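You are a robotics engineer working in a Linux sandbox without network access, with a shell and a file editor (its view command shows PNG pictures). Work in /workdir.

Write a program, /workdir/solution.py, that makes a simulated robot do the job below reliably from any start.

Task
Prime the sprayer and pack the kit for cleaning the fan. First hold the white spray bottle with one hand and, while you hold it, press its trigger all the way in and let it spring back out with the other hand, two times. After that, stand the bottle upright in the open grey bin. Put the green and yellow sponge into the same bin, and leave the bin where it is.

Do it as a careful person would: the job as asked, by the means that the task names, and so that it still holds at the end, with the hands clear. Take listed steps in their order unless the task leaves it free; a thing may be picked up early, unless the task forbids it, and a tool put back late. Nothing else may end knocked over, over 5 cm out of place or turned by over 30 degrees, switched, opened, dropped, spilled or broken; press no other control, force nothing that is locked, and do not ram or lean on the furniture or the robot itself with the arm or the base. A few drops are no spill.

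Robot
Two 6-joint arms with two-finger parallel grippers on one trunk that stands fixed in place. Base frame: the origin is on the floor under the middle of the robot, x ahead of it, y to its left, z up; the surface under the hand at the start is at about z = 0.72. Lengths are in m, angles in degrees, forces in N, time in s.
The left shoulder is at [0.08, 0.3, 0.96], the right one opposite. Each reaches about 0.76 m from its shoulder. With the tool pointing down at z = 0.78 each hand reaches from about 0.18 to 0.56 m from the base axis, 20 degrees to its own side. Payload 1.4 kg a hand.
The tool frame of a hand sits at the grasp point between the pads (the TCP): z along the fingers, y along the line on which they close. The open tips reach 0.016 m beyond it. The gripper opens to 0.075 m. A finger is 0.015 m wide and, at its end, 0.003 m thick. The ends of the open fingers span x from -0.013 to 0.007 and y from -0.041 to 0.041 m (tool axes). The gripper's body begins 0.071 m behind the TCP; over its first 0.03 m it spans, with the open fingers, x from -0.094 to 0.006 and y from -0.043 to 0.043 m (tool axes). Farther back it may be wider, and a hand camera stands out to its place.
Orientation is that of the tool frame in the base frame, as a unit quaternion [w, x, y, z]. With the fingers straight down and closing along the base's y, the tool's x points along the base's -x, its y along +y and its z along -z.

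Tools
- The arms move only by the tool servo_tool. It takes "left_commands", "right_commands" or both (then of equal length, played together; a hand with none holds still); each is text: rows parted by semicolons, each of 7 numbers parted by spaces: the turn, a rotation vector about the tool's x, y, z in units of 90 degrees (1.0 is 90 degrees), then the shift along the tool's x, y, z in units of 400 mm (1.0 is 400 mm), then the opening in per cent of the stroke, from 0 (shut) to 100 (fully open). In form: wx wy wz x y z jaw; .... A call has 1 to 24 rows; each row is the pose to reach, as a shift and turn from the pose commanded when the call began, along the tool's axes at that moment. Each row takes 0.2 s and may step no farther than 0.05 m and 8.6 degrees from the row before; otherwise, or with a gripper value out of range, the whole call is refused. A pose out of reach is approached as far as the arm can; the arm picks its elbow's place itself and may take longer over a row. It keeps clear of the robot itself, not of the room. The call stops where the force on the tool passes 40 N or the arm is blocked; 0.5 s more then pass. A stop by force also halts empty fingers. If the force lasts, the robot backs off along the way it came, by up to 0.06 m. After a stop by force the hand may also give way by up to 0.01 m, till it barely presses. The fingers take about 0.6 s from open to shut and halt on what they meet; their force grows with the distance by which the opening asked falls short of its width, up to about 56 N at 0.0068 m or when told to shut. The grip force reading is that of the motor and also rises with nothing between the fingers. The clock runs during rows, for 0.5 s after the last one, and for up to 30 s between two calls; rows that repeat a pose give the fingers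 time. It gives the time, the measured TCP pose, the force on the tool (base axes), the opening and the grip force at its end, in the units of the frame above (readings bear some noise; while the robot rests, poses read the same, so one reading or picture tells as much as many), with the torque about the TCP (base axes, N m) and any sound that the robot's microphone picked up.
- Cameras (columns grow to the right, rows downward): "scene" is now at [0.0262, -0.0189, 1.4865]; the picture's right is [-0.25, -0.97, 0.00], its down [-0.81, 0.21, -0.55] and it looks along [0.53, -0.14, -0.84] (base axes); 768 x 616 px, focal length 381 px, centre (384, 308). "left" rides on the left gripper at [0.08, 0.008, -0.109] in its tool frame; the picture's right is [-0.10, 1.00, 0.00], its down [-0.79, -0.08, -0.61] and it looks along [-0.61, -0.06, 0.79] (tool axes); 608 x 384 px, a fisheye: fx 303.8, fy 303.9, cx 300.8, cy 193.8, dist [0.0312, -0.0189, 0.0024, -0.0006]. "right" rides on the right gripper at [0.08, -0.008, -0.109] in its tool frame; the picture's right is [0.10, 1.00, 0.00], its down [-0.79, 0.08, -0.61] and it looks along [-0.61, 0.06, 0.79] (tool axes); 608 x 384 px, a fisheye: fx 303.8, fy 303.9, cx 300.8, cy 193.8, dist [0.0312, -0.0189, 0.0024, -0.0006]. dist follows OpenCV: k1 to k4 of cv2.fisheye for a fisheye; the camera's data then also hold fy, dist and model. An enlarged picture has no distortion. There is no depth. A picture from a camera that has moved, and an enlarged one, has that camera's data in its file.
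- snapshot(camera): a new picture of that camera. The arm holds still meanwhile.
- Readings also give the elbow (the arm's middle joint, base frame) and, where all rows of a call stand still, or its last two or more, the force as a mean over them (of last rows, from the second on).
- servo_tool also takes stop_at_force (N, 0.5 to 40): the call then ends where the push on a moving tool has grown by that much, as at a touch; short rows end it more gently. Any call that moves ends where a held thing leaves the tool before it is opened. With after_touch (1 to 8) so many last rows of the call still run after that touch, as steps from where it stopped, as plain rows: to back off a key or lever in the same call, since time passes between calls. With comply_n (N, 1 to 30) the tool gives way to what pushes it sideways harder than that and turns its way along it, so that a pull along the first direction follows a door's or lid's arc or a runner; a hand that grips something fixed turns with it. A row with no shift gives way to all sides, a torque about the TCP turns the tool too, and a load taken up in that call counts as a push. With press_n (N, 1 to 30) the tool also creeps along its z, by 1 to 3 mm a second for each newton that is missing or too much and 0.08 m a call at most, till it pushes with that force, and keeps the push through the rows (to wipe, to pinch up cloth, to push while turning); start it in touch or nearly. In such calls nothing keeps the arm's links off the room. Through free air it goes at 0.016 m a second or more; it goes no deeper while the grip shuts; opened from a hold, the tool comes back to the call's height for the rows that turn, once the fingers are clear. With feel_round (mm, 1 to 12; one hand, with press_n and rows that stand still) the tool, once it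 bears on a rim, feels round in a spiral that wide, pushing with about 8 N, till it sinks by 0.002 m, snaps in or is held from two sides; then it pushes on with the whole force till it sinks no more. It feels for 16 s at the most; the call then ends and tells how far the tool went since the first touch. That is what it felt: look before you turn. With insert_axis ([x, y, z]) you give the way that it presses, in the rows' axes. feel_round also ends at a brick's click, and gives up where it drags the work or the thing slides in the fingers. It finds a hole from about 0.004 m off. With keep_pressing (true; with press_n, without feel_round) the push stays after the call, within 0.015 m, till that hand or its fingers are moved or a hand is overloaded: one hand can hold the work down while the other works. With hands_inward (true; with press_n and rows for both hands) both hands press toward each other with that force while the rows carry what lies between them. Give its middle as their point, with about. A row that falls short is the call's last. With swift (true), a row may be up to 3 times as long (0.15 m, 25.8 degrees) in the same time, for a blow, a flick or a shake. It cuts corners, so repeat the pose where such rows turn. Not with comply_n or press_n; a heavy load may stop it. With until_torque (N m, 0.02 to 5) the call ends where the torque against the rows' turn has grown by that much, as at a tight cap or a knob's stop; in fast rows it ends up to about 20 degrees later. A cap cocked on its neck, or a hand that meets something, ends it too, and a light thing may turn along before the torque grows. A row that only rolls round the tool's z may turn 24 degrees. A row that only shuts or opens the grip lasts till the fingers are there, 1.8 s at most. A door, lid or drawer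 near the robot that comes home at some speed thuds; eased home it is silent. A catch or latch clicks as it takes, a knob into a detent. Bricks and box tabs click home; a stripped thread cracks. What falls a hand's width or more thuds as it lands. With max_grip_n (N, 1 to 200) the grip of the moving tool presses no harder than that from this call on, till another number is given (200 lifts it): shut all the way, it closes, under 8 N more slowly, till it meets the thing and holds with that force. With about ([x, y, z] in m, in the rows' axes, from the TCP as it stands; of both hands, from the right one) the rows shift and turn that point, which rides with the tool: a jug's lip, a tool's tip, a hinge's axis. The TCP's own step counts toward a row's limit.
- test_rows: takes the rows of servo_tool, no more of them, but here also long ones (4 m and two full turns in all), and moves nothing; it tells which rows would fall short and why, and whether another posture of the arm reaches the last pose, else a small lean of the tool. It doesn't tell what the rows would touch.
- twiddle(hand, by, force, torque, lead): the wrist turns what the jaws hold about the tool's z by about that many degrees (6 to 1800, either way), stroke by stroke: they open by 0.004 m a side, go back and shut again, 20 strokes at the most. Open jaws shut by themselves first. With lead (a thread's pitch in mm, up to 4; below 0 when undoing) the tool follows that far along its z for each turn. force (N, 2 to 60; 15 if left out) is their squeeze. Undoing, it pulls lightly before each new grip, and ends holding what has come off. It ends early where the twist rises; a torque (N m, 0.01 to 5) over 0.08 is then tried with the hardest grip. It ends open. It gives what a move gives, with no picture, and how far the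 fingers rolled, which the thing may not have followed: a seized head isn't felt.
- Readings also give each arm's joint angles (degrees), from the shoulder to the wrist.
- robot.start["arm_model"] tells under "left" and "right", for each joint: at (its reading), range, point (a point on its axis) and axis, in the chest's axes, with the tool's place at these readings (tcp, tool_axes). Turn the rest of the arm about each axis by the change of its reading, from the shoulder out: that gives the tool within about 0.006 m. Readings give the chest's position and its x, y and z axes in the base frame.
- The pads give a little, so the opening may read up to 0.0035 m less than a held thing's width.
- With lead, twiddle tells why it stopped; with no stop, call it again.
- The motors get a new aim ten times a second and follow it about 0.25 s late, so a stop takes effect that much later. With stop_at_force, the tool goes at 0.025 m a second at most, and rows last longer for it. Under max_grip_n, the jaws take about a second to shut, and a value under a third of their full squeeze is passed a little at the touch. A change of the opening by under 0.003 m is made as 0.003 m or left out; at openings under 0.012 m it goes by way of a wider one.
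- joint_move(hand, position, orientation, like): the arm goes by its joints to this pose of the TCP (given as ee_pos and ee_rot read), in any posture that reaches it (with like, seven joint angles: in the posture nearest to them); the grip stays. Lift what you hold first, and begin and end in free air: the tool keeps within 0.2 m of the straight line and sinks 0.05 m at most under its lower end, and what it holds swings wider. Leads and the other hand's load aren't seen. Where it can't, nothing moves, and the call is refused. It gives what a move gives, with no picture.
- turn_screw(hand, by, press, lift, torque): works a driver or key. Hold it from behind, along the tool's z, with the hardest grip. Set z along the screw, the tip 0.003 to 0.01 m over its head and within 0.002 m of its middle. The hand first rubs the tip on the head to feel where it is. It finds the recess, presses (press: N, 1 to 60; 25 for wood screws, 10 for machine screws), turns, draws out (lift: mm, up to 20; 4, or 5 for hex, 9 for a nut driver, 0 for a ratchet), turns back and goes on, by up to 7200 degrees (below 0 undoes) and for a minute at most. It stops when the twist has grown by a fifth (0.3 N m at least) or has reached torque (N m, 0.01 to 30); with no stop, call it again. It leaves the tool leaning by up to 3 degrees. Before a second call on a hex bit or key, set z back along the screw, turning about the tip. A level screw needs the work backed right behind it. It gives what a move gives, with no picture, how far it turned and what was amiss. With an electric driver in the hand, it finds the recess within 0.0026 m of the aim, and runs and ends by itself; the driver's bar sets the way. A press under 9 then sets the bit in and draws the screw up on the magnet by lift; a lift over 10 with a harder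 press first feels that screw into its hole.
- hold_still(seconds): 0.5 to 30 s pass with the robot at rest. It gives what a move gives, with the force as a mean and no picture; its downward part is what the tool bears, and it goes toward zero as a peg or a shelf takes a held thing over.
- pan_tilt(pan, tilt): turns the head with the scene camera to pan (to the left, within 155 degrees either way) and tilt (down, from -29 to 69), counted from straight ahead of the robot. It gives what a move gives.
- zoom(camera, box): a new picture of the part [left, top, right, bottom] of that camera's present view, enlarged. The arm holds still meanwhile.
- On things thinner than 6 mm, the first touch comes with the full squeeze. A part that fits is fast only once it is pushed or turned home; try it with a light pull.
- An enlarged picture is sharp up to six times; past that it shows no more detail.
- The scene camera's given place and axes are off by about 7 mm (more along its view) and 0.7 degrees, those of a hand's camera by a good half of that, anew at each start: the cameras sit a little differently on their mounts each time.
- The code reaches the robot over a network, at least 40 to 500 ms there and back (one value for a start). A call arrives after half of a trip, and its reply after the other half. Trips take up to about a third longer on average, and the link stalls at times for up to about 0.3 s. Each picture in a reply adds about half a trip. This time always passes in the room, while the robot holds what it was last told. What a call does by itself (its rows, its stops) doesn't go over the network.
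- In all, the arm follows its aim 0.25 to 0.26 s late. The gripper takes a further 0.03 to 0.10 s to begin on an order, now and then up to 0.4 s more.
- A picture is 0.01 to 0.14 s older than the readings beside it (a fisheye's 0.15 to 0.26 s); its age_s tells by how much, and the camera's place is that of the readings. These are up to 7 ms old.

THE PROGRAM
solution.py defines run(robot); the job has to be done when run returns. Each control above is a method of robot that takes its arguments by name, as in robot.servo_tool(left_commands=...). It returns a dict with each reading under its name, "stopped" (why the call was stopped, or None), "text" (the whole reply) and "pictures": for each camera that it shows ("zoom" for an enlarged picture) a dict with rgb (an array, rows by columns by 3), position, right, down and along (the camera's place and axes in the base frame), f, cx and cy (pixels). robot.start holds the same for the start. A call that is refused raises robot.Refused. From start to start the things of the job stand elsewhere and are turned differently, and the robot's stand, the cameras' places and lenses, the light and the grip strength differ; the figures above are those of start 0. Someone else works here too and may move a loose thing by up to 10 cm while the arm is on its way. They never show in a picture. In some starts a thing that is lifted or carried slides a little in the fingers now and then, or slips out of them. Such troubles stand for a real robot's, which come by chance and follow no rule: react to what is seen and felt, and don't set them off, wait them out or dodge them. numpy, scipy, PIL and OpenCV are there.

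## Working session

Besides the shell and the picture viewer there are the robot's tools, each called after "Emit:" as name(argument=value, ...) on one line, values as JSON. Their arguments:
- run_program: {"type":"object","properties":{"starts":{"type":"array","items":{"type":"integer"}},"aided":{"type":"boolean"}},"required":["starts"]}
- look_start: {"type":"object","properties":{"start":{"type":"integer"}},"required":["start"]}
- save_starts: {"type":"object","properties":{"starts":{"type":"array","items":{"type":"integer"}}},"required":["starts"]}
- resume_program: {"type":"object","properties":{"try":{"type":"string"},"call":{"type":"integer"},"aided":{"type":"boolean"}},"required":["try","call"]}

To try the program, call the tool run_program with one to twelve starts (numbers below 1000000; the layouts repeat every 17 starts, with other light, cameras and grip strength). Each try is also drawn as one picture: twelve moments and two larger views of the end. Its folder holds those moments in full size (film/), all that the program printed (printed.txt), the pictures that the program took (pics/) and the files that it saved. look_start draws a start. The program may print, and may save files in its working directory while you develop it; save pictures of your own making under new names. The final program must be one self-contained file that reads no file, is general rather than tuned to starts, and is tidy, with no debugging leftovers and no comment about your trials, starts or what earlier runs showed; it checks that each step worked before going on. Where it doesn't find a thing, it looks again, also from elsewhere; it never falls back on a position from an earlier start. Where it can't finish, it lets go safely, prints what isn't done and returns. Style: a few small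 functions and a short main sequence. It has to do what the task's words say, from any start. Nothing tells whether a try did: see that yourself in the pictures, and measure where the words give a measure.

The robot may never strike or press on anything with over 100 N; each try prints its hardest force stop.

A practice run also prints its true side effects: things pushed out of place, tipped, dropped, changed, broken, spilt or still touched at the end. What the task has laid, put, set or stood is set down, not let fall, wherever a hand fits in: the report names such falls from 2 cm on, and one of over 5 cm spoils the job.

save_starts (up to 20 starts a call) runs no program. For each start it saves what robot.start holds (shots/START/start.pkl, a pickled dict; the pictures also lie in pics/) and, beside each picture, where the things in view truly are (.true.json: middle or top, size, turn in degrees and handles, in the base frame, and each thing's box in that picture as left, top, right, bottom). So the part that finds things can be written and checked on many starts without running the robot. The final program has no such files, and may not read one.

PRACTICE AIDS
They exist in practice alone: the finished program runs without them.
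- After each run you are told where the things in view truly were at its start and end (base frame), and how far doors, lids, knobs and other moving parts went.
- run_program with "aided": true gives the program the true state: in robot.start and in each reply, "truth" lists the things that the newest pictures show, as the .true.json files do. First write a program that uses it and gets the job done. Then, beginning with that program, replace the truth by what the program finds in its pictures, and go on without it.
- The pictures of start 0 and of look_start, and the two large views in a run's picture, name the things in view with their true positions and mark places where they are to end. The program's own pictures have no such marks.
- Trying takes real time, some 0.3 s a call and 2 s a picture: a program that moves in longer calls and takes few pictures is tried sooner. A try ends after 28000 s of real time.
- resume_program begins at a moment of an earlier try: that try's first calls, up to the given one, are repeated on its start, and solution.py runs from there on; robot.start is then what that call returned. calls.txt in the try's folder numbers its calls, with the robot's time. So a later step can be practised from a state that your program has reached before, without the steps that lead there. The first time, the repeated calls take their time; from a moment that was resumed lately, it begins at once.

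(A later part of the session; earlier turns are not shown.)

```bash
cd /workdir; python3 -c "
import pickle, json, numpy as np
for i in range(17):
    s=pickle.load(open(f'shots/{i}/start.pkl','rb'))
    t=json.load(open(f'shots/{i}/pics/000_scene.true.json'))
    print(i, s['head pan, tilt'], s['left_ee_pos'], s['right_ee_pos'], s['chest position'])
    for x in (t if isinstance(t,list) else t['things']): print('   ',x)
"
```

```text
0 [-14.7, 56.9] [0.398, 0.3009, 0.8856] [0.3976, -0.3029, 0.8845] [0.0002, -0.0002, 0.9599]
    {'name': 'spray bottle', 'centre': [0.621, 0.105, 0.855], 'size': [0.111, 0.058, 0.27], 'yaw': 15.0, 'tilt': 0, 'foot_top_z': [0.72, 0.99], 'box': [229, 205, 286, 312]}
    {'name': 'spray bottle trigger', 'centre': [0.585, 0.096, 0.945], 'handles': [[0.579, 0.094, 0.94]], 'moves': 'turns', 'axis': [0.26, -0.97, 0.0], 'pivot': [0.589, 0.097, 0.968], 'now': -0.0, 'shut_open': [0.0, 20.0], 'box': [246, 238, 258, 254]}
    {'name': 'parts bin', 'centre': [0.549, -0.34, 0.784], 'size': [0.15, 0.235, 0.125], 'yaw': -90.0, 'tilt': 1, 'foot_top_z': [0.72, 0.849], 'handles': [[0.434, -0.34, 0.785]], 'box': [413, 211, 510, 327]}
    {'name': 'sponge', 'centre': [0.431, -0.112, 0.736], 'corners': [[0.467, -0.152, 0.723], [0.454, -0.063, 0.749], [0.395, -0.072, 0.723], [0.408, -0.161, 0.723]], 'top_z': 0.752, 'box': [352, 320, 401, 362]}
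    {'name': 'speed knob', 'centre': [0.726, -0.05, 0.737], 'size': [0.062, 0.062, 0.035], 'yaw': -50.0, 'tilt': 180, 'foot_top_z': [0.72, 0.755], 'handles': [[0.726, -0.05, 0.727]], 'box': [315, 242, 339, 261]}
1 [-0.6, 42.3] [0.3935, 0.2999, 0.8896] [0.3962, -0.3007, 0.8845] [-0.0, 0.0001, 0.96]
    {'name': 'spray bottle', 'centre': [0.55, 0.149, 0.855], 'size': [0.111, 0.058, 0.27], 'yaw': 161.0, 'tilt': 0, 'foot_top_z': [0.72, 0.99], 'box': [302, 313, 340, 413]}
    {'name': 'spray bottle trigger', 'centre': [0.585, 0.137, 0.945], 'handles': [[0.591, 0.135, 0.94]], 'moves': 'turns', 'axis': [0.33, 0.94, 0.0], 'pivot': [0.581, 0.138, 0.968], 'now': -0.0, 'shut_open': [0.0, 20.0], 'box': [322, 328, 327, 339]}
    {'name': 'parts bin', 'centre': [0.549, -0.29, 0.784], 'size': [0.15, 0.235, 0.125], 'yaw': -90.0, 'tilt': 1, 'foot_top_z': [0.72, 0.849], 'handles': [[0.434, -0.29, 0.785]], 'box': [451, 334, 539, 434]}
    {'name': 'sponge', 'centre': [0.524, -0.109, 0.736], 'corners': [[0.577, -0.119, 0.723], [0.513, -0.056, 0.723], [0.471, -0.099, 0.723], [0.535, -0.162, 0.737]], 'top_z': 0.752, 'box': [401, 381, 441, 422]}
2 [21.2, 54.3] [0.3985, 0.301, 0.887] [0.3853, -0.2218, 0.8847] [-0.0, 0.0001, 0.9601]
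    {'name': 'spray bottle', 'centre': [0.37, 0.361, 0.855], 'size': [0.111, 0.058, 0.27], 'yaw': 100.0, 'tilt': 0, 'foot_top_z': [0.72, 0.99], 'box': [267, 264, 329, 353]}
    {'name': 'spray bottle trigger', 'centre': [0.377, 0.324, 0.945], 'handles': [[0.378, 0.318, 0.94]], 'moves': 'turns', 'axis': [0.98, 0.18, 0.0], 'pivot': [0.376, 0.329, 0.968], 'now': -0.0, 'shut_open': [0.0, 20.0], 'box': [303, 281, 313, 298]}
    {'name': 'parts bin', 'centre': [0.399, -0.14, 0.784], 'size': [0.15, 0.235, 0.125], 'yaw': -90.0, 'tilt': 1, 'foot_top_z': [0.72, 0.849], 'handles': [[0.284, -0.14, 0.785]], 'box': [475, 322, 584, 469]}
    {'name': 'sponge', 'centre': [0.31, 0.106, 0.736], 'corners': [[0.362, 0.122, 0.723], [0.276, 0.148, 0.737], [0.258, 0.09, 0.723], [0.344, 0.064, 0.723]], 'top_z': 0.752, 'box': [375, 373, 423, 427]}
    {'name': 'pivot nut', 'centre': [0.6, 0.221, 0.723], 'size': [0.015, 0.013, 0.006], 'yaw': -70.0, 'tilt': 0, 'foot_top_z': [0.72, 0.726]}
    {'name': 'pivot bolt', 'centre': [0.583, 0.189, 0.725], 'size': [0.015, 0.013, 0.046], 'yaw': -93.0, 'tilt': 94, 'foot_top_z': [0.717, 0.733], 'box': [400, 290, 411, 305]}
    {'name': 'speed knob', 'centre': [0.576, 0.15, 0.737], 'size': [0.062, 0.062, 0.035], 'yaw': -50.0, 'tilt': 180, 'foot_top_z': [0.72, 0.755], 'handles': [[0.576, 0.15, 0.727]], 'box': [407, 293, 431, 313]}
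    {'name': 'swing cord toggle', 'centre': [0.661, -0.1, 0.725], 'size': [0.014, 0.014, 0.02], 'yaw': -98.0, 'tilt': 81, 'foot_top_z': [0.714, 0.736], 'box': [516, 305, 523, 312]}
    {'name': 'cross-head screwdriver', 'centre': [0.725, -0.044, 0.733], 'size': [0.031, 0.031, 0.218], 'yaw': 93.0, 'tilt': 93, 'foot_top_z': [0.712, 0.754], 'box': [493, 255, 509, 314]}
    {'name': 'mains cord', 'centre': [0.7, -0.079, 0.732], 'corners': [[0.966, -0.148, 0.83], [0.844, 0.059, 0.729], [0.511, -0.007, 0.723], [0.507, -0.175, 0.729]], 'top_z': 0.831, 'box': [467, 206, 567, 368]}
    {'name': 'front guard', 'centre': [0.793, 0.229, 0.93], 'size': [0.439, 0.448, 0.078], 'yaw': 18.0, 'tilt': 39, 'foot_top_z': [0.713, 1.148], 'box': [350, 102, 516, 270]}
    {'name': 'fan rotor', 'centre': [0.815, 0.228, 0.899], 'moves': 'turns', 'axis': [0.6, -0.17, -0.78], 'pivot': [0.813, 0.229, 0.902], 'now': 0.0, 'shut_open': [0.0, 360.0], 'box': [362, 119, 483, 255]}
3 [-20.8, 47.1] [0.397, 0.2998, 0.8856] [0.3981, -0.3024, 0.8844] [-0.0001, 0.0, 0.9602]
    {'name': 'spray bottle', 'centre': [0.57, 0.006, 0.855], 'size': [0.111, 0.058, 0.27], 'yaw': -83.0, 'tilt': 0, 'foot_top_z': [0.72, 0.99], 'box': [239, 299, 313, 390]}
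    {'name': 'spray bottle trigger', 'centre': [0.565, 0.043, 0.945], 'handles': [[0.564, 0.05, 0.94]], 'moves': 'turns', 'axis': [-0.99, -0.13, 0.0], 'pivot': [0.566, 0.039, 0.968], 'now': -0.0, 'shut_open': [0.0, 20.0], 'box': [250, 322, 258, 336]}
    {'name': 'parts bin', 'centre': [0.549, -0.34, 0.784], 'size': [0.15, 0.235, 0.125], 'yaw': -90.0, 'tilt': 1, 'foot_top_z': [0.72, 0.849], 'handles': [[0.434, -0.34, 0.785]], 'box': [378, 281, 470, 385]}
    {'name': 'sponge', 'centre': [0.471, -0.113, 0.736], 'corners': [[0.519, -0.138, 0.737], [0.476, -0.059, 0.749], [0.423, -0.088, 0.737], [0.466, -0.167, 0.723]], 'top_z': 0.752, 'box': [325, 369, 369, 415]}
    {'name': 'speed knob', 'centre': [0.726, -0.05, 0.737], 'size': [0.062, 0.062, 0.035], 'yaw': -50.0, 'tilt': 180, 'foot_top_z': [0.72, 0.755], 'handles': [[0.726, -0.05, 0.727]], 'box': [289, 317, 311, 335]}
4 [-3.8, 54.9] [0.3065, 0.3006, 0.8846] [0.3996, -0.3004, 0.8847] [0.0001, -0.0, 0.9602]
    {'name': 'spray bottle', 'centre': [0.463, 0.221, 0.855], 'size': [0.111, 0.058, 0.27], 'yaw': 86.0, 'tilt': 0, 'foot_top_z': [0.72, 0.99], 'box': [223, 275, 299, 363]}
    {'name': 'spray bottle trigger', 'centre': [0.46, 0.184, 0.945], 'handles': [[0.459, 0.177, 0.94]], 'moves': 'turns', 'axis': [1.0, -0.08, 0.0], 'pivot': [0.46, 0.188, 0.968], 'now': -0.0, 'shut_open': [0.0, 20.0], 'box': [263, 289, 275, 306]}
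    {'name': 'parts bin', 'centre': [0.449, -0.24, 0.784], 'size': [0.15, 0.235, 0.125], 'yaw': -90.0, 'tilt': 1, 'foot_top_z': [0.72, 0.849], 'handles': [[0.334, -0.24, 0.785]], 'box': [434, 274, 534, 393]}
    {'name': 'sponge', 'centre': [0.361, 0.074, 0.736], 'corners': [[0.407, 0.102, 0.723], [0.353, 0.127, 0.737], [0.315, 0.046, 0.749], [0.369, 0.021, 0.737]], 'top_z': 0.752, 'box': [313, 365, 364, 409]}
    {'name': 'swing cord toggle', 'centre': [0.711, -0.2, 0.725], 'size': [0.014, 0.014, 0.02], 'yaw': -98.0, 'tilt': 81, 'foot_top_z': [0.714, 0.736]}
    {'name': 'cross-head screwdriver', 'centre': [0.775, -0.144, 0.733], 'size': [0.031, 0.031, 0.218], 'yaw': 93.0, 'tilt': 93, 'foot_top_z': [0.712, 0.754], 'box': [409, 224, 427, 277]}
    {'name': 'mains cord', 'centre': [0.75, -0.179, 0.732], 'corners': [[1.016, -0.248, 0.83], [0.894, -0.041, 0.729], [0.561, -0.107, 0.723], [0.557, -0.275, 0.729]], 'top_z': 0.831, 'box': [378, 166, 478, 317]}
    {'name': 'pivot nut', 'centre': [0.65, 0.121, 0.723], 'size': [0.015, 0.013, 0.006], 'yaw': -70.0, 'tilt': 0, 'foot_top_z': [0.72, 0.726]}
    {'name': 'pivot bolt', 'centre': [0.633, 0.089, 0.725], 'size': [0.015, 0.013, 0.046], 'yaw': -93.0, 'tilt': 94, 'foot_top_z': [0.717, 0.733], 'box': [332, 284, 338, 301]}
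    {'name': 'speed knob', 'centre': [0.626, 0.05, 0.737], 'size': [0.062, 0.062, 0.035], 'yaw': -50.0, 'tilt': 180, 'foot_top_z': [0.72, 0.755], 'handles': [[0.626, 0.05, 0.727]], 'box': [337, 283, 361, 303]}
5 [-3.0, 56.8] [0.398, 0.2966, 0.8855] [0.3968, -0.3028, 0.8846] [-0.0001, 0.0001, 0.9602]
    {'name': 'spray bottle', 'centre': [0.567, 0.289, 0.855], 'size': [0.111, 0.058, 0.27], 'yaw': 27.0, 'tilt': 0, 'foot_top_z': [0.72, 0.99], 'box': [231, 220, 282, 312]}
    {'name': 'spray bottle trigger', 'centre': [0.534, 0.272, 0.945], 'handles': [[0.528, 0.269, 0.94]], 'moves': 'turns', 'axis': [0.45, -0.89, 0.0], 'pivot': [0.538, 0.274, 0.968], 'now': -0.0, 'shut_open': [0.0, 20.0], 'box': [242, 248, 253, 262]}
    {'name': 'parts bin', 'centre': [0.599, -0.19, 0.784], 'size': [0.15, 0.235, 0.125], 'yaw': -90.0, 'tilt': 1, 'foot_top_z': [0.72, 0.849], 'handles': [[0.484, -0.19, 0.785]], 'box': [408, 220, 482, 316]}
    {'name': 'sponge', 'centre': [0.502, 0.03, 0.736], 'corners': [[0.54, 0.068, 0.723], [0.481, 0.08, 0.723], [0.464, -0.008, 0.737], [0.523, -0.02, 0.723]], 'top_z': 0.752, 'box': [342, 297, 381, 326]}
    {'name': 'pivot bolt', 'centre': [0.783, 0.139, 0.725], 'size': [0.015, 0.013, 0.046], 'yaw': -93.0, 'tilt': 94, 'foot_top_z': [0.717, 0.733], 'box': [324, 233, 329, 246]}
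6 [3.6, 68.8] [0.399, 0.3026, 0.8853] [0.398, -0.3007, 0.8845] [-0.0001, 0.0002, 0.96]
    {'name': 'spray bottle', 'centre': [0.323, 0.23, 0.855], 'size': [0.111, 0.058, 0.27], 'yaw': 14.0, 'tilt': 0, 'foot_top_z': [0.72, 0.99], 'box': [269, 235, 318, 318]}
    {'name': 'spray bottle trigger', 'centre': [0.287, 0.221, 0.945], 'handles': [[0.28, 0.22, 0.94]], 'moves': 'turns', 'axis': [0.24, -0.97, 0.0], 'pivot': [0.291, 0.222, 0.968], 'now': -0.0, 'shut_open': [0.0, 20.0], 'box': [280, 270, 290, 282]}
    {'name': 'parts bin', 'centre': [0.449, -0.24, 0.784], 'size': [0.15, 0.235, 0.125], 'yaw': -90.0, 'tilt': 1, 'foot_top_z': [0.72, 0.849], 'handles': [[0.334, -0.24, 0.785]], 'box': [447, 209, 523, 308]}
    {'name': 'sponge', 'centre': [0.459, 0.088, 0.736], 'corners': [[0.49, 0.044, 0.723], [0.488, 0.133, 0.723], [0.428, 0.132, 0.723], [0.43, 0.043, 0.737]], 'top_z': 0.752, 'box': [345, 247, 379, 272]}
    {'name': 'pivot nut', 'centre': [0.65, 0.121, 0.723], 'size': [0.015, 0.013, 0.006], 'yaw': -70.0, 'tilt': 0, 'foot_top_z': [0.72, 0.726]}
    {'name': 'pivot bolt', 'centre': [0.633, 0.089, 0.725], 'size': [0.015, 0.013, 0.046], 'yaw': -93.0, 'tilt': 94, 'foot_top_z': [0.717, 0.733], 'box': [365, 207, 370, 221]}
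    {'name': 'swing cord toggle', 'centre': [0.711, -0.2, 0.725], 'size': [0.014, 0.014, 0.02], 'yaw': -98.0, 'tilt': 81, 'foot_top_z': [0.714, 0.736]}
    {'name': 'speed knob', 'centre': [0.626, 0.05, 0.737], 'size': [0.062, 0.062, 0.035], 'yaw': -50.0, 'tilt': 180, 'foot_top_z': [0.72, 0.755], 'handles': [[0.626, 0.05, 0.727]], 'box': [369, 207, 389, 224]}
    {'name': 'cross-head screwdriver', 'centre': [0.775, -0.144, 0.733], 'size': [0.031, 0.031, 0.218], 'yaw': 93.0, 'tilt': 93, 'foot_top_z': [0.712, 0.754], 'box': [436, 159, 447, 209]}
    {'name': 'mains cord', 'centre': [0.75, -0.179, 0.732], 'corners': [[1.016, -0.248, 0.83], [0.894, -0.041, 0.729], [0.561, -0.107, 0.723], [0.557, -0.275, 0.729]], 'top_z': 0.831, 'box': [410, 104, 485, 243]}
7 [16.4, 51.9] [0.3969, 0.3004, 0.8873] [0.3939, -0.3029, 0.885] [-0.0001, -0.0001, 0.9601]
    {'name': 'spray bottle', 'centre': [0.547, 0.263, 0.855], 'size': [0.111, 0.058, 0.27], 'yaw': 46.0, 'tilt': 0, 'foot_top_z': [0.72, 0.99], 'box': [326, 231, 362, 334]}
    {'name': 'spray bottle trigger', 'centre': [0.522, 0.237, 0.945], 'handles': [[0.517, 0.232, 0.94]], 'moves': 'turns', 'axis': [0.72, -0.69, 0.0], 'pivot': [0.525, 0.24, 0.968], 'now': -0.0, 'shut_open': [0.0, 20.0], 'box': [343, 261, 352, 277]}
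    {'name': 'parts bin', 'centre': [0.549, -0.14, 0.784], 'size': [0.15, 0.235, 0.125], 'yaw': -90.0, 'tilt': 1, 'foot_top_z': [0.72, 0.849], 'handles': [[0.434, -0.14, 0.785]], 'box': [471, 281, 562, 410]}
    {'name': 'sponge', 'centre': [0.545, 0.121, 0.736], 'corners': [[0.592, 0.095, 0.723], [0.587, 0.154, 0.737], [0.498, 0.147, 0.749], [0.503, 0.088, 0.737]], 'top_z': 0.752, 'box': [385, 310, 417, 351]}
    {'name': 'pivot bolt', 'centre': [0.733, 0.189, 0.725], 'size': [0.015, 0.013, 0.046], 'yaw': -93.0, 'tilt': 94, 'foot_top_z': [0.717, 0.733], 'box': [391, 266, 400, 280]}
    {'name': 'speed knob', 'centre': [0.726, 0.15, 0.737], 'size': [0.062, 0.062, 0.035], 'yaw': -50.0, 'tilt': 180, 'foot_top_z': [0.72, 0.755], 'handles': [[0.726, 0.15, 0.727]], 'box': [396, 268, 419, 286]}
8 [4.3, 56.4] [0.3051, 0.3004, 0.8855] [0.3938, -0.3008, 0.8844] [0.0001, -0.0002, 0.9601]
    {'name': 'spray bottle', 'centre': [0.511, 0.343, 0.855], 'size': [0.111, 0.058, 0.27], 'yaw': 68.0, 'tilt': 0, 'foot_top_z': [0.72, 0.99], 'box': [254, 237, 298, 317]}
    {'name': 'spray bottle trigger', 'centre': [0.497, 0.309, 0.945], 'handles': [[0.495, 0.302, 0.94]], 'moves': 'turns', 'axis': [0.93, -0.37, 0.0], 'pivot': [0.499, 0.313, 0.968], 'now': -0.0, 'shut_open': [0.0, 20.0], 'box': [265, 254, 276, 268]}
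    {'name': 'parts bin', 'centre': [0.449, -0.19, 0.784], 'size': [0.15, 0.235, 0.125], 'yaw': -90.0, 'tilt': 1, 'foot_top_z': [0.72, 0.849], 'handles': [[0.334, -0.19, 0.785]], 'box': [438, 275, 516, 379]}
    {'name': 'sponge', 'centre': [0.352, 0.034, 0.736], 'corners': [[0.405, 0.043, 0.723], [0.323, 0.079, 0.737], [0.299, 0.025, 0.723], [0.381, -0.011, 0.723]], 'top_z': 0.752, 'box': [363, 341, 401, 385]}
    {'name': 'swing cord toggle', 'centre': [0.711, -0.15, 0.725], 'size': [0.014, 0.014, 0.02], 'yaw': -98.0, 'tilt': 81, 'foot_top_z': [0.714, 0.736]}
    {'name': 'pivot bolt', 'centre': [0.633, 0.139, 0.725], 'size': [0.015, 0.013, 0.046], 'yaw': -93.0, 'tilt': 94, 'foot_top_z': [0.717, 0.733], 'box': [354, 271, 360, 285]}
    {'name': 'pivot nut', 'centre': [0.65, 0.171, 0.723], 'size': [0.015, 0.013, 0.006], 'yaw': -70.0, 'tilt': 0, 'foot_top_z': [0.72, 0.726]}
    {'name': 'speed knob', 'centre': [0.626, 0.1, 0.737], 'size': [0.062, 0.062, 0.035], 'yaw': -50.0, 'tilt': 180, 'foot_top_z': [0.72, 0.755], 'handles': [[0.626, 0.1, 0.727]], 'box': [358, 271, 378, 288]}
    {'name': 'cross-head screwdriver', 'centre': [0.775, -0.094, 0.733], 'size': [0.031, 0.031, 0.218], 'yaw': 93.0, 'tilt': 93, 'foot_top_z': [0.712, 0.754], 'box': [427, 227, 438, 274]}
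    {'name': 'mains cord', 'centre': [0.75, -0.129, 0.732], 'corners': [[1.016, -0.198, 0.83], [0.894, 0.009, 0.729], [0.561, -0.057, 0.723], [0.557, -0.225, 0.729]], 'top_z': 0.831, 'box': [401, 179, 477, 309]}
9 [12.8, 67.0] [0.4974, 0.2996, 0.8918] [0.3094, -0.3005, 0.887] [-0.0, 0.0001, 0.96]
    {'name': 'spray bottle', 'centre': [0.382, 0.317, 0.855], 'size': [0.111, 0.058, 0.27], 'yaw': -71.0, 'tilt': 0, 'foot_top_z': [0.72, 0.99], 'box': [257, 195, 325, 282]}
    {'name': 'spray bottle trigger', 'centre': [0.37, 0.352, 0.945], 'handles': [[0.368, 0.358, 0.94]], 'moves': 'turns', 'axis': [-0.94, -0.33, 0.0], 'pivot': [0.371, 0.348, 0.968], 'now': -0.0, 'shut_open': [0.0, 20.0], 'box': [255, 215, 263, 228]}
    {'name': 'parts bin', 'centre': [0.449, -0.14, 0.784], 'size': [0.15, 0.235, 0.125], 'yaw': -90.0, 'tilt': 1, 'foot_top_z': [0.72, 0.849], 'handles': [[0.334, -0.14, 0.785]], 'box': [453, 208, 541, 331]}
    {'name': 'sponge', 'centre': [0.37, 0.018, 0.736], 'corners': [[0.424, 0.013, 0.737], [0.395, 0.066, 0.723], [0.316, 0.023, 0.723], [0.345, -0.03, 0.723]], 'top_z': 0.752, 'box': [402, 274, 439, 319]}
    {'name': 'pivot nut', 'centre': [0.65, 0.221, 0.723], 'size': [0.015, 0.013, 0.006], 'yaw': -70.0, 'tilt': 0, 'foot_top_z': [0.72, 0.726]}
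    {'name': 'pivot bolt', 'centre': [0.633, 0.189, 0.725], 'size': [0.015, 0.013, 0.046], 'yaw': -93.0, 'tilt': 94, 'foot_top_z': [0.717, 0.733], 'box': [372, 194, 381, 210]}
    {'name': 'speed knob', 'centre': [0.626, 0.15, 0.737], 'size': [0.062, 0.062, 0.035], 'yaw': -50.0, 'tilt': 180, 'foot_top_z': [0.72, 0.755], 'handles': [[0.626, 0.15, 0.727]], 'box': [378, 196, 400, 216]}
    {'name': 'front guard', 'centre': [0.843, 0.229, 0.93], 'size': [0.439, 0.448, 0.078], 'yaw': 18.0, 'tilt': 39, 'foot_top_z': [0.713, 1.148], 'box': [308, 0, 471, 174]}
    {'name': 'fan rotor', 'centre': [0.865, 0.228, 0.899], 'moves': 'turns', 'axis': [0.6, -0.17, -0.78], 'pivot': [0.863, 0.229, 0.902], 'now': 0.0, 'shut_open': [0.0, 360.0], 'box': [318, 1, 436, 155]}
    {'name': 'cross-head screwdriver', 'centre': [0.775, -0.044, 0.733], 'size': [0.031, 0.031, 0.218], 'yaw': 93.0, 'tilt': 93, 'foot_top_z': [0.712, 0.754], 'box': [459, 149, 471, 206]}
10 [8.7, 53.9] [0.3334, 0.528, 0.8898] [0.3962, -0.2998, 0.8843] [-0.0, 0.0, 0.9598]
    {'name': 'spray bottle', 'centre': [0.49, 0.332, 0.855], 'size': [0.111, 0.058, 0.27], 'yaw': 47.0, 'tilt': 0, 'foot_top_z': [0.72, 0.99], 'box': [232, 234, 293, 340]}
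    {'name': 'spray bottle trigger', 'centre': [0.465, 0.305, 0.945], 'handles': [[0.461, 0.3, 0.94]], 'moves': 'turns', 'axis': [0.74, -0.68, 0.0], 'pivot': [0.468, 0.308, 0.968], 'now': -0.0, 'shut_open': [0.0, 20.0], 'box': [254, 266, 268, 282]}
    {'name': 'parts bin', 'centre': [0.549, -0.19, 0.784], 'size': [0.15, 0.235, 0.125], 'yaw': -90.0, 'tilt': 1, 'foot_top_z': [0.72, 0.849], 'handles': [[0.434, -0.19, 0.785]], 'box': [467, 254, 558, 379]}
    {'name': 'sponge', 'centre': [0.491, 0.002, 0.736], 'corners': [[0.544, 0.013, 0.723], [0.501, 0.055, 0.723], [0.438, -0.009, 0.737], [0.481, -0.051, 0.723]], 'top_z': 0.752, 'box': [394, 315, 440, 363]}
11 [0.3, 53.6] [0.3975, 0.301, 0.8845] [0.3969, -0.301, 0.8845] [-0.0, 0.0, 0.96]
    {'name': 'spray bottle', 'centre': [0.59, 0.284, 0.855], 'size': [0.111, 0.058, 0.27], 'yaw': 135.0, 'tilt': 0, 'foot_top_z': [0.72, 0.99], 'box': [247, 235, 304, 326]}
    {'name': 'spray bottle trigger', 'centre': [0.616, 0.259, 0.945], 'handles': [[0.621, 0.254, 0.94]], 'moves': 'turns', 'axis': [0.7, 0.71, 0.0], 'pivot': [0.613, 0.261, 0.968], 'now': -0.0, 'shut_open': [0.0, 20.0], 'box': [277, 249, 284, 261]}
    {'name': 'parts bin', 'centre': [0.499, -0.24, 0.784], 'size': [0.15, 0.235, 0.125], 'yaw': -90.0, 'tilt': 1, 'foot_top_z': [0.72, 0.849], 'handles': [[0.384, -0.24, 0.785]], 'box': [438, 278, 521, 376]}
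    {'name': 'sponge', 'centre': [0.457, -0.015, 0.736], 'corners': [[0.508, 0.004, 0.723], [0.42, 0.025, 0.723], [0.406, -0.034, 0.723], [0.493, -0.055, 0.737]], 'top_z': 0.752, 'box': [374, 331, 404, 369]}
    {'name': 'pivot nut', 'centre': [0.7, 0.121, 0.723], 'size': [0.015, 0.013, 0.006], 'yaw': -70.0, 'tilt': 0, 'foot_top_z': [0.72, 0.726]}
    {'name': 'pivot bolt', 'centre': [0.683, 0.089, 0.725], 'size': [0.015, 0.013, 0.046], 'yaw': -93.0, 'tilt': 94, 'foot_top_z': [0.717, 0.733], 'box': [353, 282, 358, 295]}
    {'name': 'speed knob', 'centre': [0.676, 0.05, 0.737], 'size': [0.062, 0.062, 0.035], 'yaw': -50.0, 'tilt': 180, 'foot_top_z': [0.72, 0.755], 'handles': [[0.676, 0.05, 0.727]], 'box': [358, 281, 377, 298]}
    {'name': 'swing cord toggle', 'centre': [0.761, -0.2, 0.725], 'size': [0.014, 0.014, 0.02], 'yaw': -98.0, 'tilt': 81, 'foot_top_z': [0.714, 0.736]}
    {'name': 'cross-head screwdriver', 'centre': [0.825, -0.144, 0.733], 'size': [0.031, 0.031, 0.218], 'yaw': 93.0, 'tilt': 93, 'foot_top_z': [0.712, 0.754], 'box': [420, 235, 434, 279]}
    {'name': 'mains cord', 'centre': [0.8, -0.179, 0.732], 'corners': [[1.066, -0.248, 0.83], [0.944, -0.041, 0.729], [0.611, -0.107, 0.723], [0.607, -0.275, 0.729]], 'top_z': 0.831, 'box': [394, 187, 476, 312]}
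12 [-6.9, 54.4] [0.3994, 0.3008, 0.8855] [0.3978, -0.3032, 0.8844] [-0.0001, 0.0001, 0.9601]
    {'name': 'spray bottle', 'centre': [0.489, 0.132, 0.855], 'size': [0.111, 0.058, 0.27], 'yaw': -107.0, 'tilt': 0, 'foot_top_z': [0.72, 0.99], 'box': [243, 268, 321, 357]}
    {'name': 'spray bottle trigger', 'centre': [0.499, 0.168, 0.945], 'handles': [[0.501, 0.174, 0.94]], 'moves': 'turns', 'axis': [-0.96, 0.29, 0.0], 'pivot': [0.498, 0.164, 0.968], 'now': -0.0, 'shut_open': [0.0, 20.0], 'box': [255, 285, 264, 297]}
    {'name': 'parts bin', 'centre': [0.499, -0.24, 0.784], 'size': [0.15, 0.235, 0.125], 'yaw': -90.0, 'tilt': 1, 'foot_top_z': [0.72, 0.849], 'handles': [[0.384, -0.24, 0.785]], 'box': [409, 257, 501, 370]}
    {'name': 'sponge', 'centre': [0.42, -0.036, 0.736], 'corners': [[0.465, -0.006, 0.723], [0.409, 0.017, 0.737], [0.375, -0.066, 0.749], [0.431, -0.089, 0.723]], 'top_z': 0.752, 'box': [346, 342, 392, 379]}
    {'name': 'pivot nut', 'centre': [0.7, 0.121, 0.723], 'size': [0.015, 0.013, 0.006], 'yaw': -70.0, 'tilt': 0, 'foot_top_z': [0.72, 0.726]}
    {'name': 'pivot bolt', 'centre': [0.683, 0.089, 0.725], 'size': [0.015, 0.013, 0.046], 'yaw': -93.0, 'tilt': 94, 'foot_top_z': [0.717, 0.733], 'box': [312, 276, 318, 291]}
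    {'name': 'speed knob', 'centre': [0.676, 0.05, 0.737], 'size': [0.062, 0.062, 0.035], 'yaw': -50.0, 'tilt': 180, 'foot_top_z': [0.72, 0.755], 'handles': [[0.676, 0.05, 0.727]], 'box': [317, 274, 340, 292]}
    {'name': 'cross-head screwdriver', 'centre': [0.825, -0.144, 0.733], 'size': [0.031, 0.031, 0.218], 'yaw': 93.0, 'tilt': 93, 'foot_top_z': [0.712, 0.754], 'box': [383, 217, 402, 265]}
    {'name': 'mains cord', 'centre': [0.8, -0.179, 0.732], 'corners': [[1.066, -0.248, 0.83], [0.944, -0.041, 0.729], [0.611, -0.107, 0.723], [0.607, -0.275, 0.729]], 'top_z': 0.831, 'box': [353, 161, 450, 302]}
13 [2.0, 65.1] [0.4973, 0.2977, 0.8618] [0.3982, -0.3029, 0.8846] [0.0002, -0.0001, 0.96]
    {'name': 'spray bottle', 'centre': [0.412, 0.256, 0.855], 'size': [0.111, 0.058, 0.27], 'yaw': 132.0, 'tilt': 0, 'foot_top_z': [0.72, 0.99], 'box': [219, 195, 299, 305]}
    {'name': 'spray bottle trigger', 'centre': [0.436, 0.229, 0.945], 'handles': [[0.441, 0.224, 0.94]], 'moves': 'turns', 'axis': [0.74, 0.67, 0.0], 'pivot': [0.433, 0.232, 0.968], 'now': -0.0, 'shut_open': [0.0, 20.0], 'box': [261, 214, 272, 229]}
    {'name': 'parts bin', 'centre': [0.449, -0.29, 0.784], 'size': [0.15, 0.235, 0.125], 'yaw': -90.0, 'tilt': 1, 'foot_top_z': [0.72, 0.849], 'handles': [[0.334, -0.29, 0.785]], 'box': [477, 206, 578, 327]}
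    {'name': 'sponge', 'centre': [0.334, -0.118, 0.736], 'corners': [[0.378, -0.087, 0.749], [0.322, -0.065, 0.723], [0.29, -0.149, 0.723], [0.346, -0.171, 0.723]], 'top_z': 0.752, 'box': [416, 300, 467, 344]}
    {'name': 'pivot nut', 'centre': [0.65, 0.071, 0.723], 'size': [0.015, 0.013, 0.006], 'yaw': -70.0, 'tilt': 0, 'foot_top_z': [0.72, 0.726]}
    {'name': 'pivot bolt', 'centre': [0.633, 0.039, 0.725], 'size': [0.015, 0.013, 0.046], 'yaw': -93.0, 'tilt': 94, 'foot_top_z': [0.717, 0.733], 'box': [374, 206, 380, 223]}
    {'name': 'speed knob', 'centre': [0.626, 0.0, 0.737], 'size': [0.062, 0.062, 0.035], 'yaw': -50.0, 'tilt': 180, 'foot_top_z': [0.72, 0.755], 'handles': [[0.626, 0.0, 0.727]], 'box': [379, 206, 403, 227]}
    {'name': 'swing cord toggle', 'centre': [0.711, -0.25, 0.725], 'size': [0.014, 0.014, 0.02], 'yaw': -98.0, 'tilt': 81, 'foot_top_z': [0.714, 0.736], 'box': [482, 191, 488, 199]}
    {'name': 'cross-head screwdriver', 'centre': [0.775, -0.194, 0.733], 'size': [0.031, 0.031, 0.218], 'yaw': 93.0, 'tilt': 93, 'foot_top_z': [0.712, 0.754], 'box': [458, 147, 474, 206]}
    {'name': 'mains cord', 'centre': [0.75, -0.229, 0.732], 'corners': [[1.016, -0.298, 0.83], [0.894, -0.091, 0.729], [0.561, -0.157, 0.723], [0.557, -0.325, 0.729]], 'top_z': 0.831, 'box': [425, 82, 523, 248]}
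    {'name': 'front guard', 'centre': [0.843, 0.079, 0.93], 'size': [0.439, 0.448, 0.078], 'yaw': 18.0, 'tilt': 39, 'foot_top_z': [0.713, 1.148], 'box': [278, 0, 460, 185]}
    {'name': 'fan rotor', 'centre': [0.865, 0.078, 0.899], 'moves': 'turns', 'axis': [0.6, -0.17, -0.78], 'pivot': [0.863, 0.079, 0.902], 'now': 0.0, 'shut_open': [0.0, 360.0], 'box': [294, 4, 428, 162]}
14 [-2.7, 65.2] [0.3938, 0.3004, 0.8912] [0.3941, -0.3004, 0.8844] [-0.0, 0.0001, 0.9599]
    {'name': 'spray bottle', 'centre': [0.464, 0.108, 0.855], 'size': [0.111, 0.058, 0.27], 'yaw': 46.0, 'tilt': 0, 'foot_top_z': [0.72, 0.99], 'box': [283, 181, 342, 286]}
    {'name': 'spray bottle trigger', 'centre': [0.439, 0.082, 0.945], 'handles': [[0.434, 0.077, 0.94]], 'moves': 'turns', 'axis': [0.72, -0.69, 0.0], 'pivot': [0.442, 0.085, 0.968], 'now': -0.0, 'shut_open': [0.0, 20.0], 'box': [313, 214, 325, 230]}
    {'name': 'parts bin', 'centre': [0.449, -0.24, 0.784], 'size': [0.15, 0.235, 0.125], 'yaw': -90.0, 'tilt': 1, 'foot_top_z': [0.72, 0.849], 'handles': [[0.334, -0.24, 0.785]], 'box': [434, 194, 531, 315]}
    {'name': 'sponge', 'centre': [0.318, -0.081, 0.736], 'corners': [[0.358, -0.117, 0.723], [0.336, -0.03, 0.723], [0.278, -0.045, 0.723], [0.3, -0.132, 0.749]], 'top_z': 0.752, 'box': [384, 301, 433, 343]}
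    {'name': 'pivot nut', 'centre': [0.65, 0.121, 0.723], 'size': [0.015, 0.013, 0.006], 'yaw': -70.0, 'tilt': 0, 'foot_top_z': [0.72, 0.726]}
    {'name': 'pivot bolt', 'centre': [0.633, 0.089, 0.725], 'size': [0.015, 0.013, 0.046], 'yaw': -93.0, 'tilt': 94, 'foot_top_z': [0.717, 0.733], 'box': [330, 204, 335, 221]}
    {'name': 'swing cord toggle', 'centre': [0.711, -0.2, 0.725], 'size': [0.014, 0.014, 0.02], 'yaw': -98.0, 'tilt': 81, 'foot_top_z': [0.714, 0.736], 'box': [438, 182, 443, 190]}
    {'name': 'speed knob', 'centre': [0.626, 0.05, 0.737], 'size': [0.062, 0.062, 0.035], 'yaw': -50.0, 'tilt': 180, 'foot_top_z': [0.72, 0.755], 'handles': [[0.626, 0.05, 0.727]], 'box': [335, 203, 359, 224]}
    {'name': 'cross-head screwdriver', 'centre': [0.775, -0.144, 0.733], 'size': [0.031, 0.031, 0.218], 'yaw': 93.0, 'tilt': 93, 'foot_top_z': [0.712, 0.754], 'box': [412, 139, 429, 198]}
    {'name': 'mains cord', 'centre': [0.75, -0.179, 0.732], 'corners': [[1.016, -0.248, 0.83], [0.894, -0.041, 0.729], [0.561, -0.107, 0.723], [0.557, -0.275, 0.729]], 'top_z': 0.831, 'box': [378, 71, 480, 240]}
15 [5.3, 55.7] [0.3974, 0.3019, 0.8856] [0.3981, -0.3006, 0.8846] [0.0001, -0.0001, 0.9599]
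    {'name': 'spray bottle', 'centre': [0.47, 0.154, 0.855], 'size': [0.111, 0.058, 0.27], 'yaw': 8.0, 'tilt': 0, 'foot_top_z': [0.72, 0.99], 'box': [323, 255, 356, 354]}
    {'name': 'spray bottle trigger', 'centre': [0.433, 0.148, 0.945], 'handles': [[0.427, 0.147, 0.94]], 'moves': 'turns', 'axis': [0.15, -0.99, 0.0], 'pivot': [0.437, 0.149, 0.968], 'now': -0.0, 'shut_open': [0.0, 20.0], 'box': [328, 290, 337, 304]}
    {'name': 'parts bin', 'centre': [0.449, -0.24, 0.784], 'size': [0.15, 0.235, 0.125], 'yaw': -90.0, 'tilt': 1, 'foot_top_z': [0.72, 0.849], 'handles': [[0.334, -0.24, 0.785]], 'box': [472, 284, 569, 406]}
    {'name': 'sponge', 'centre': [0.469, -0.042, 0.736], 'corners': [[0.519, -0.022, 0.723], [0.432, -0.003, 0.723], [0.419, -0.062, 0.723], [0.506, -0.081, 0.749]], 'top_z': 0.752, 'box': [406, 319, 441, 363]}
    {'name': 'pivot nut', 'centre': [0.65, 0.121, 0.723], 'size': [0.015, 0.013, 0.006], 'yaw': -70.0, 'tilt': 0, 'foot_top_z': [0.72, 0.726]}
    {'name': 'pivot bolt', 'centre': [0.633, 0.089, 0.725], 'size': [0.015, 0.013, 0.046], 'yaw': -93.0, 'tilt': 94, 'foot_top_z': [0.717, 0.733], 'box': [375, 279, 381, 295]}
    {'name': 'swing cord toggle', 'centre': [0.711, -0.2, 0.725], 'size': [0.014, 0.014, 0.02], 'yaw': -98.0, 'tilt': 81, 'foot_top_z': [0.714, 0.736]}
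    {'name': 'speed knob', 'centre': [0.626, 0.05, 0.737], 'size': [0.062, 0.062, 0.035], 'yaw': -50.0, 'tilt': 180, 'foot_top_z': [0.72, 0.755], 'handles': [[0.626, 0.05, 0.727]], 'box': [380, 279, 403, 299]}
    {'name': 'cross-head screwdriver', 'centre': [0.775, -0.144, 0.733], 'size': [0.031, 0.031, 0.218], 'yaw': 93.0, 'tilt': 93, 'foot_top_z': [0.712, 0.754], 'box': [457, 228, 470, 282]}
    {'name': 'mains cord', 'centre': [0.75, -0.179, 0.732], 'corners': [[1.016, -0.248, 0.83], [0.894, -0.041, 0.729], [0.561, -0.107, 0.723], [0.557, -0.275, 0.729]], 'top_z': 0.831, 'box': [427, 174, 518, 322]}
16 [-17.5, 64.5] [0.3976, 0.2995, 0.8853] [0.3949, -0.3004, 0.8846] [-0.0001, 0.0, 0.96]
    {'name': 'spray bottle', 'centre': [0.534, 0.121, 0.855], 'size': [0.111, 0.058, 0.27], 'yaw': -134.0, 'tilt': 0, 'foot_top_z': [0.72, 0.99], 'box': [195, 186, 287, 289]}
    {'name': 'spray bottle trigger', 'centre': [0.559, 0.147, 0.945], 'handles': [[0.564, 0.152, 0.94]], 'moves': 'turns', 'axis': [-0.71, 0.7, 0.0], 'pivot': [0.557, 0.144, 0.968], 'now': -0.0, 'shut_open': [0.0, 20.0], 'box': [210, 206, 222, 219]}
    {'name': 'parts bin', 'centre': [0.449, -0.29, 0.784], 'size': [0.15, 0.235, 0.125], 'yaw': -90.0, 'tilt': 1, 'foot_top_z': [0.72, 0.849], 'handles': [[0.334, -0.29, 0.785]], 'box': [394, 191, 497, 306]}
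    {'name': 'sponge', 'centre': [0.375, 0.022, 0.736], 'corners': [[0.428, 0.031, 0.723], [0.347, 0.068, 0.723], [0.322, 0.013, 0.737], [0.403, -0.024, 0.749]], 'top_z': 0.752, 'box': [300, 296, 338, 342]}
    {'name': 'cross-head screwdriver', 'centre': [0.775, -0.194, 0.733], 'size': [0.031, 0.031, 0.218], 'yaw': 93.0, 'tilt': 93, 'foot_top_z': [0.712, 0.754], 'box': [349, 150, 379, 203]}
    {'name': 'pivot nut', 'centre': [0.65, 0.071, 0.723], 'size': [0.015, 0.013, 0.006], 'yaw': -70.0, 'tilt': 0, 'foot_top_z': [0.72, 0.726]}
    {'name': 'pivot bolt', 'centre': [0.633, 0.039, 0.725], 'size': [0.015, 0.013, 0.046], 'yaw': -93.0, 'tilt': 94, 'foot_top_z': [0.717, 0.733], 'box': [287, 227, 294, 244]}
    {'name': 'mains cord', 'centre': [0.75, -0.229, 0.732], 'corners': [[1.016, -0.298, 0.83], [0.894, -0.091, 0.729], [0.561, -0.157, 0.723], [0.557, -0.325, 0.729]], 'top_z': 0.831, 'box': [317, 81, 434, 242]}
    {'name': 'speed knob', 'centre': [0.626, 0.0, 0.737], 'size': [0.062, 0.062, 0.035], 'yaw': -50.0, 'tilt': 180, 'foot_top_z': [0.72, 0.755], 'handles': [[0.626, 0.0, 0.727]], 'box': [294, 222, 318, 243]}
```

```bash
cd /workdir; mkdir -p tmp; python3 -c "
from PIL import Image
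import numpy as np
for k,ids in enumerate([[1,2,3,4],[5,6,7,8],[9,10,11,12],[13,14,15,16]]):
    im=Image.new('RGB',(1536,1232))
    for j,i in enumerate(ids):
        im.paste(Image.open(f'shots/{i}/pics/000_scene.png'),((j%2)*768,(j//2)*616))
    im.save(f'tmp/m{k}.png')
"
```

```text
(no output)
```

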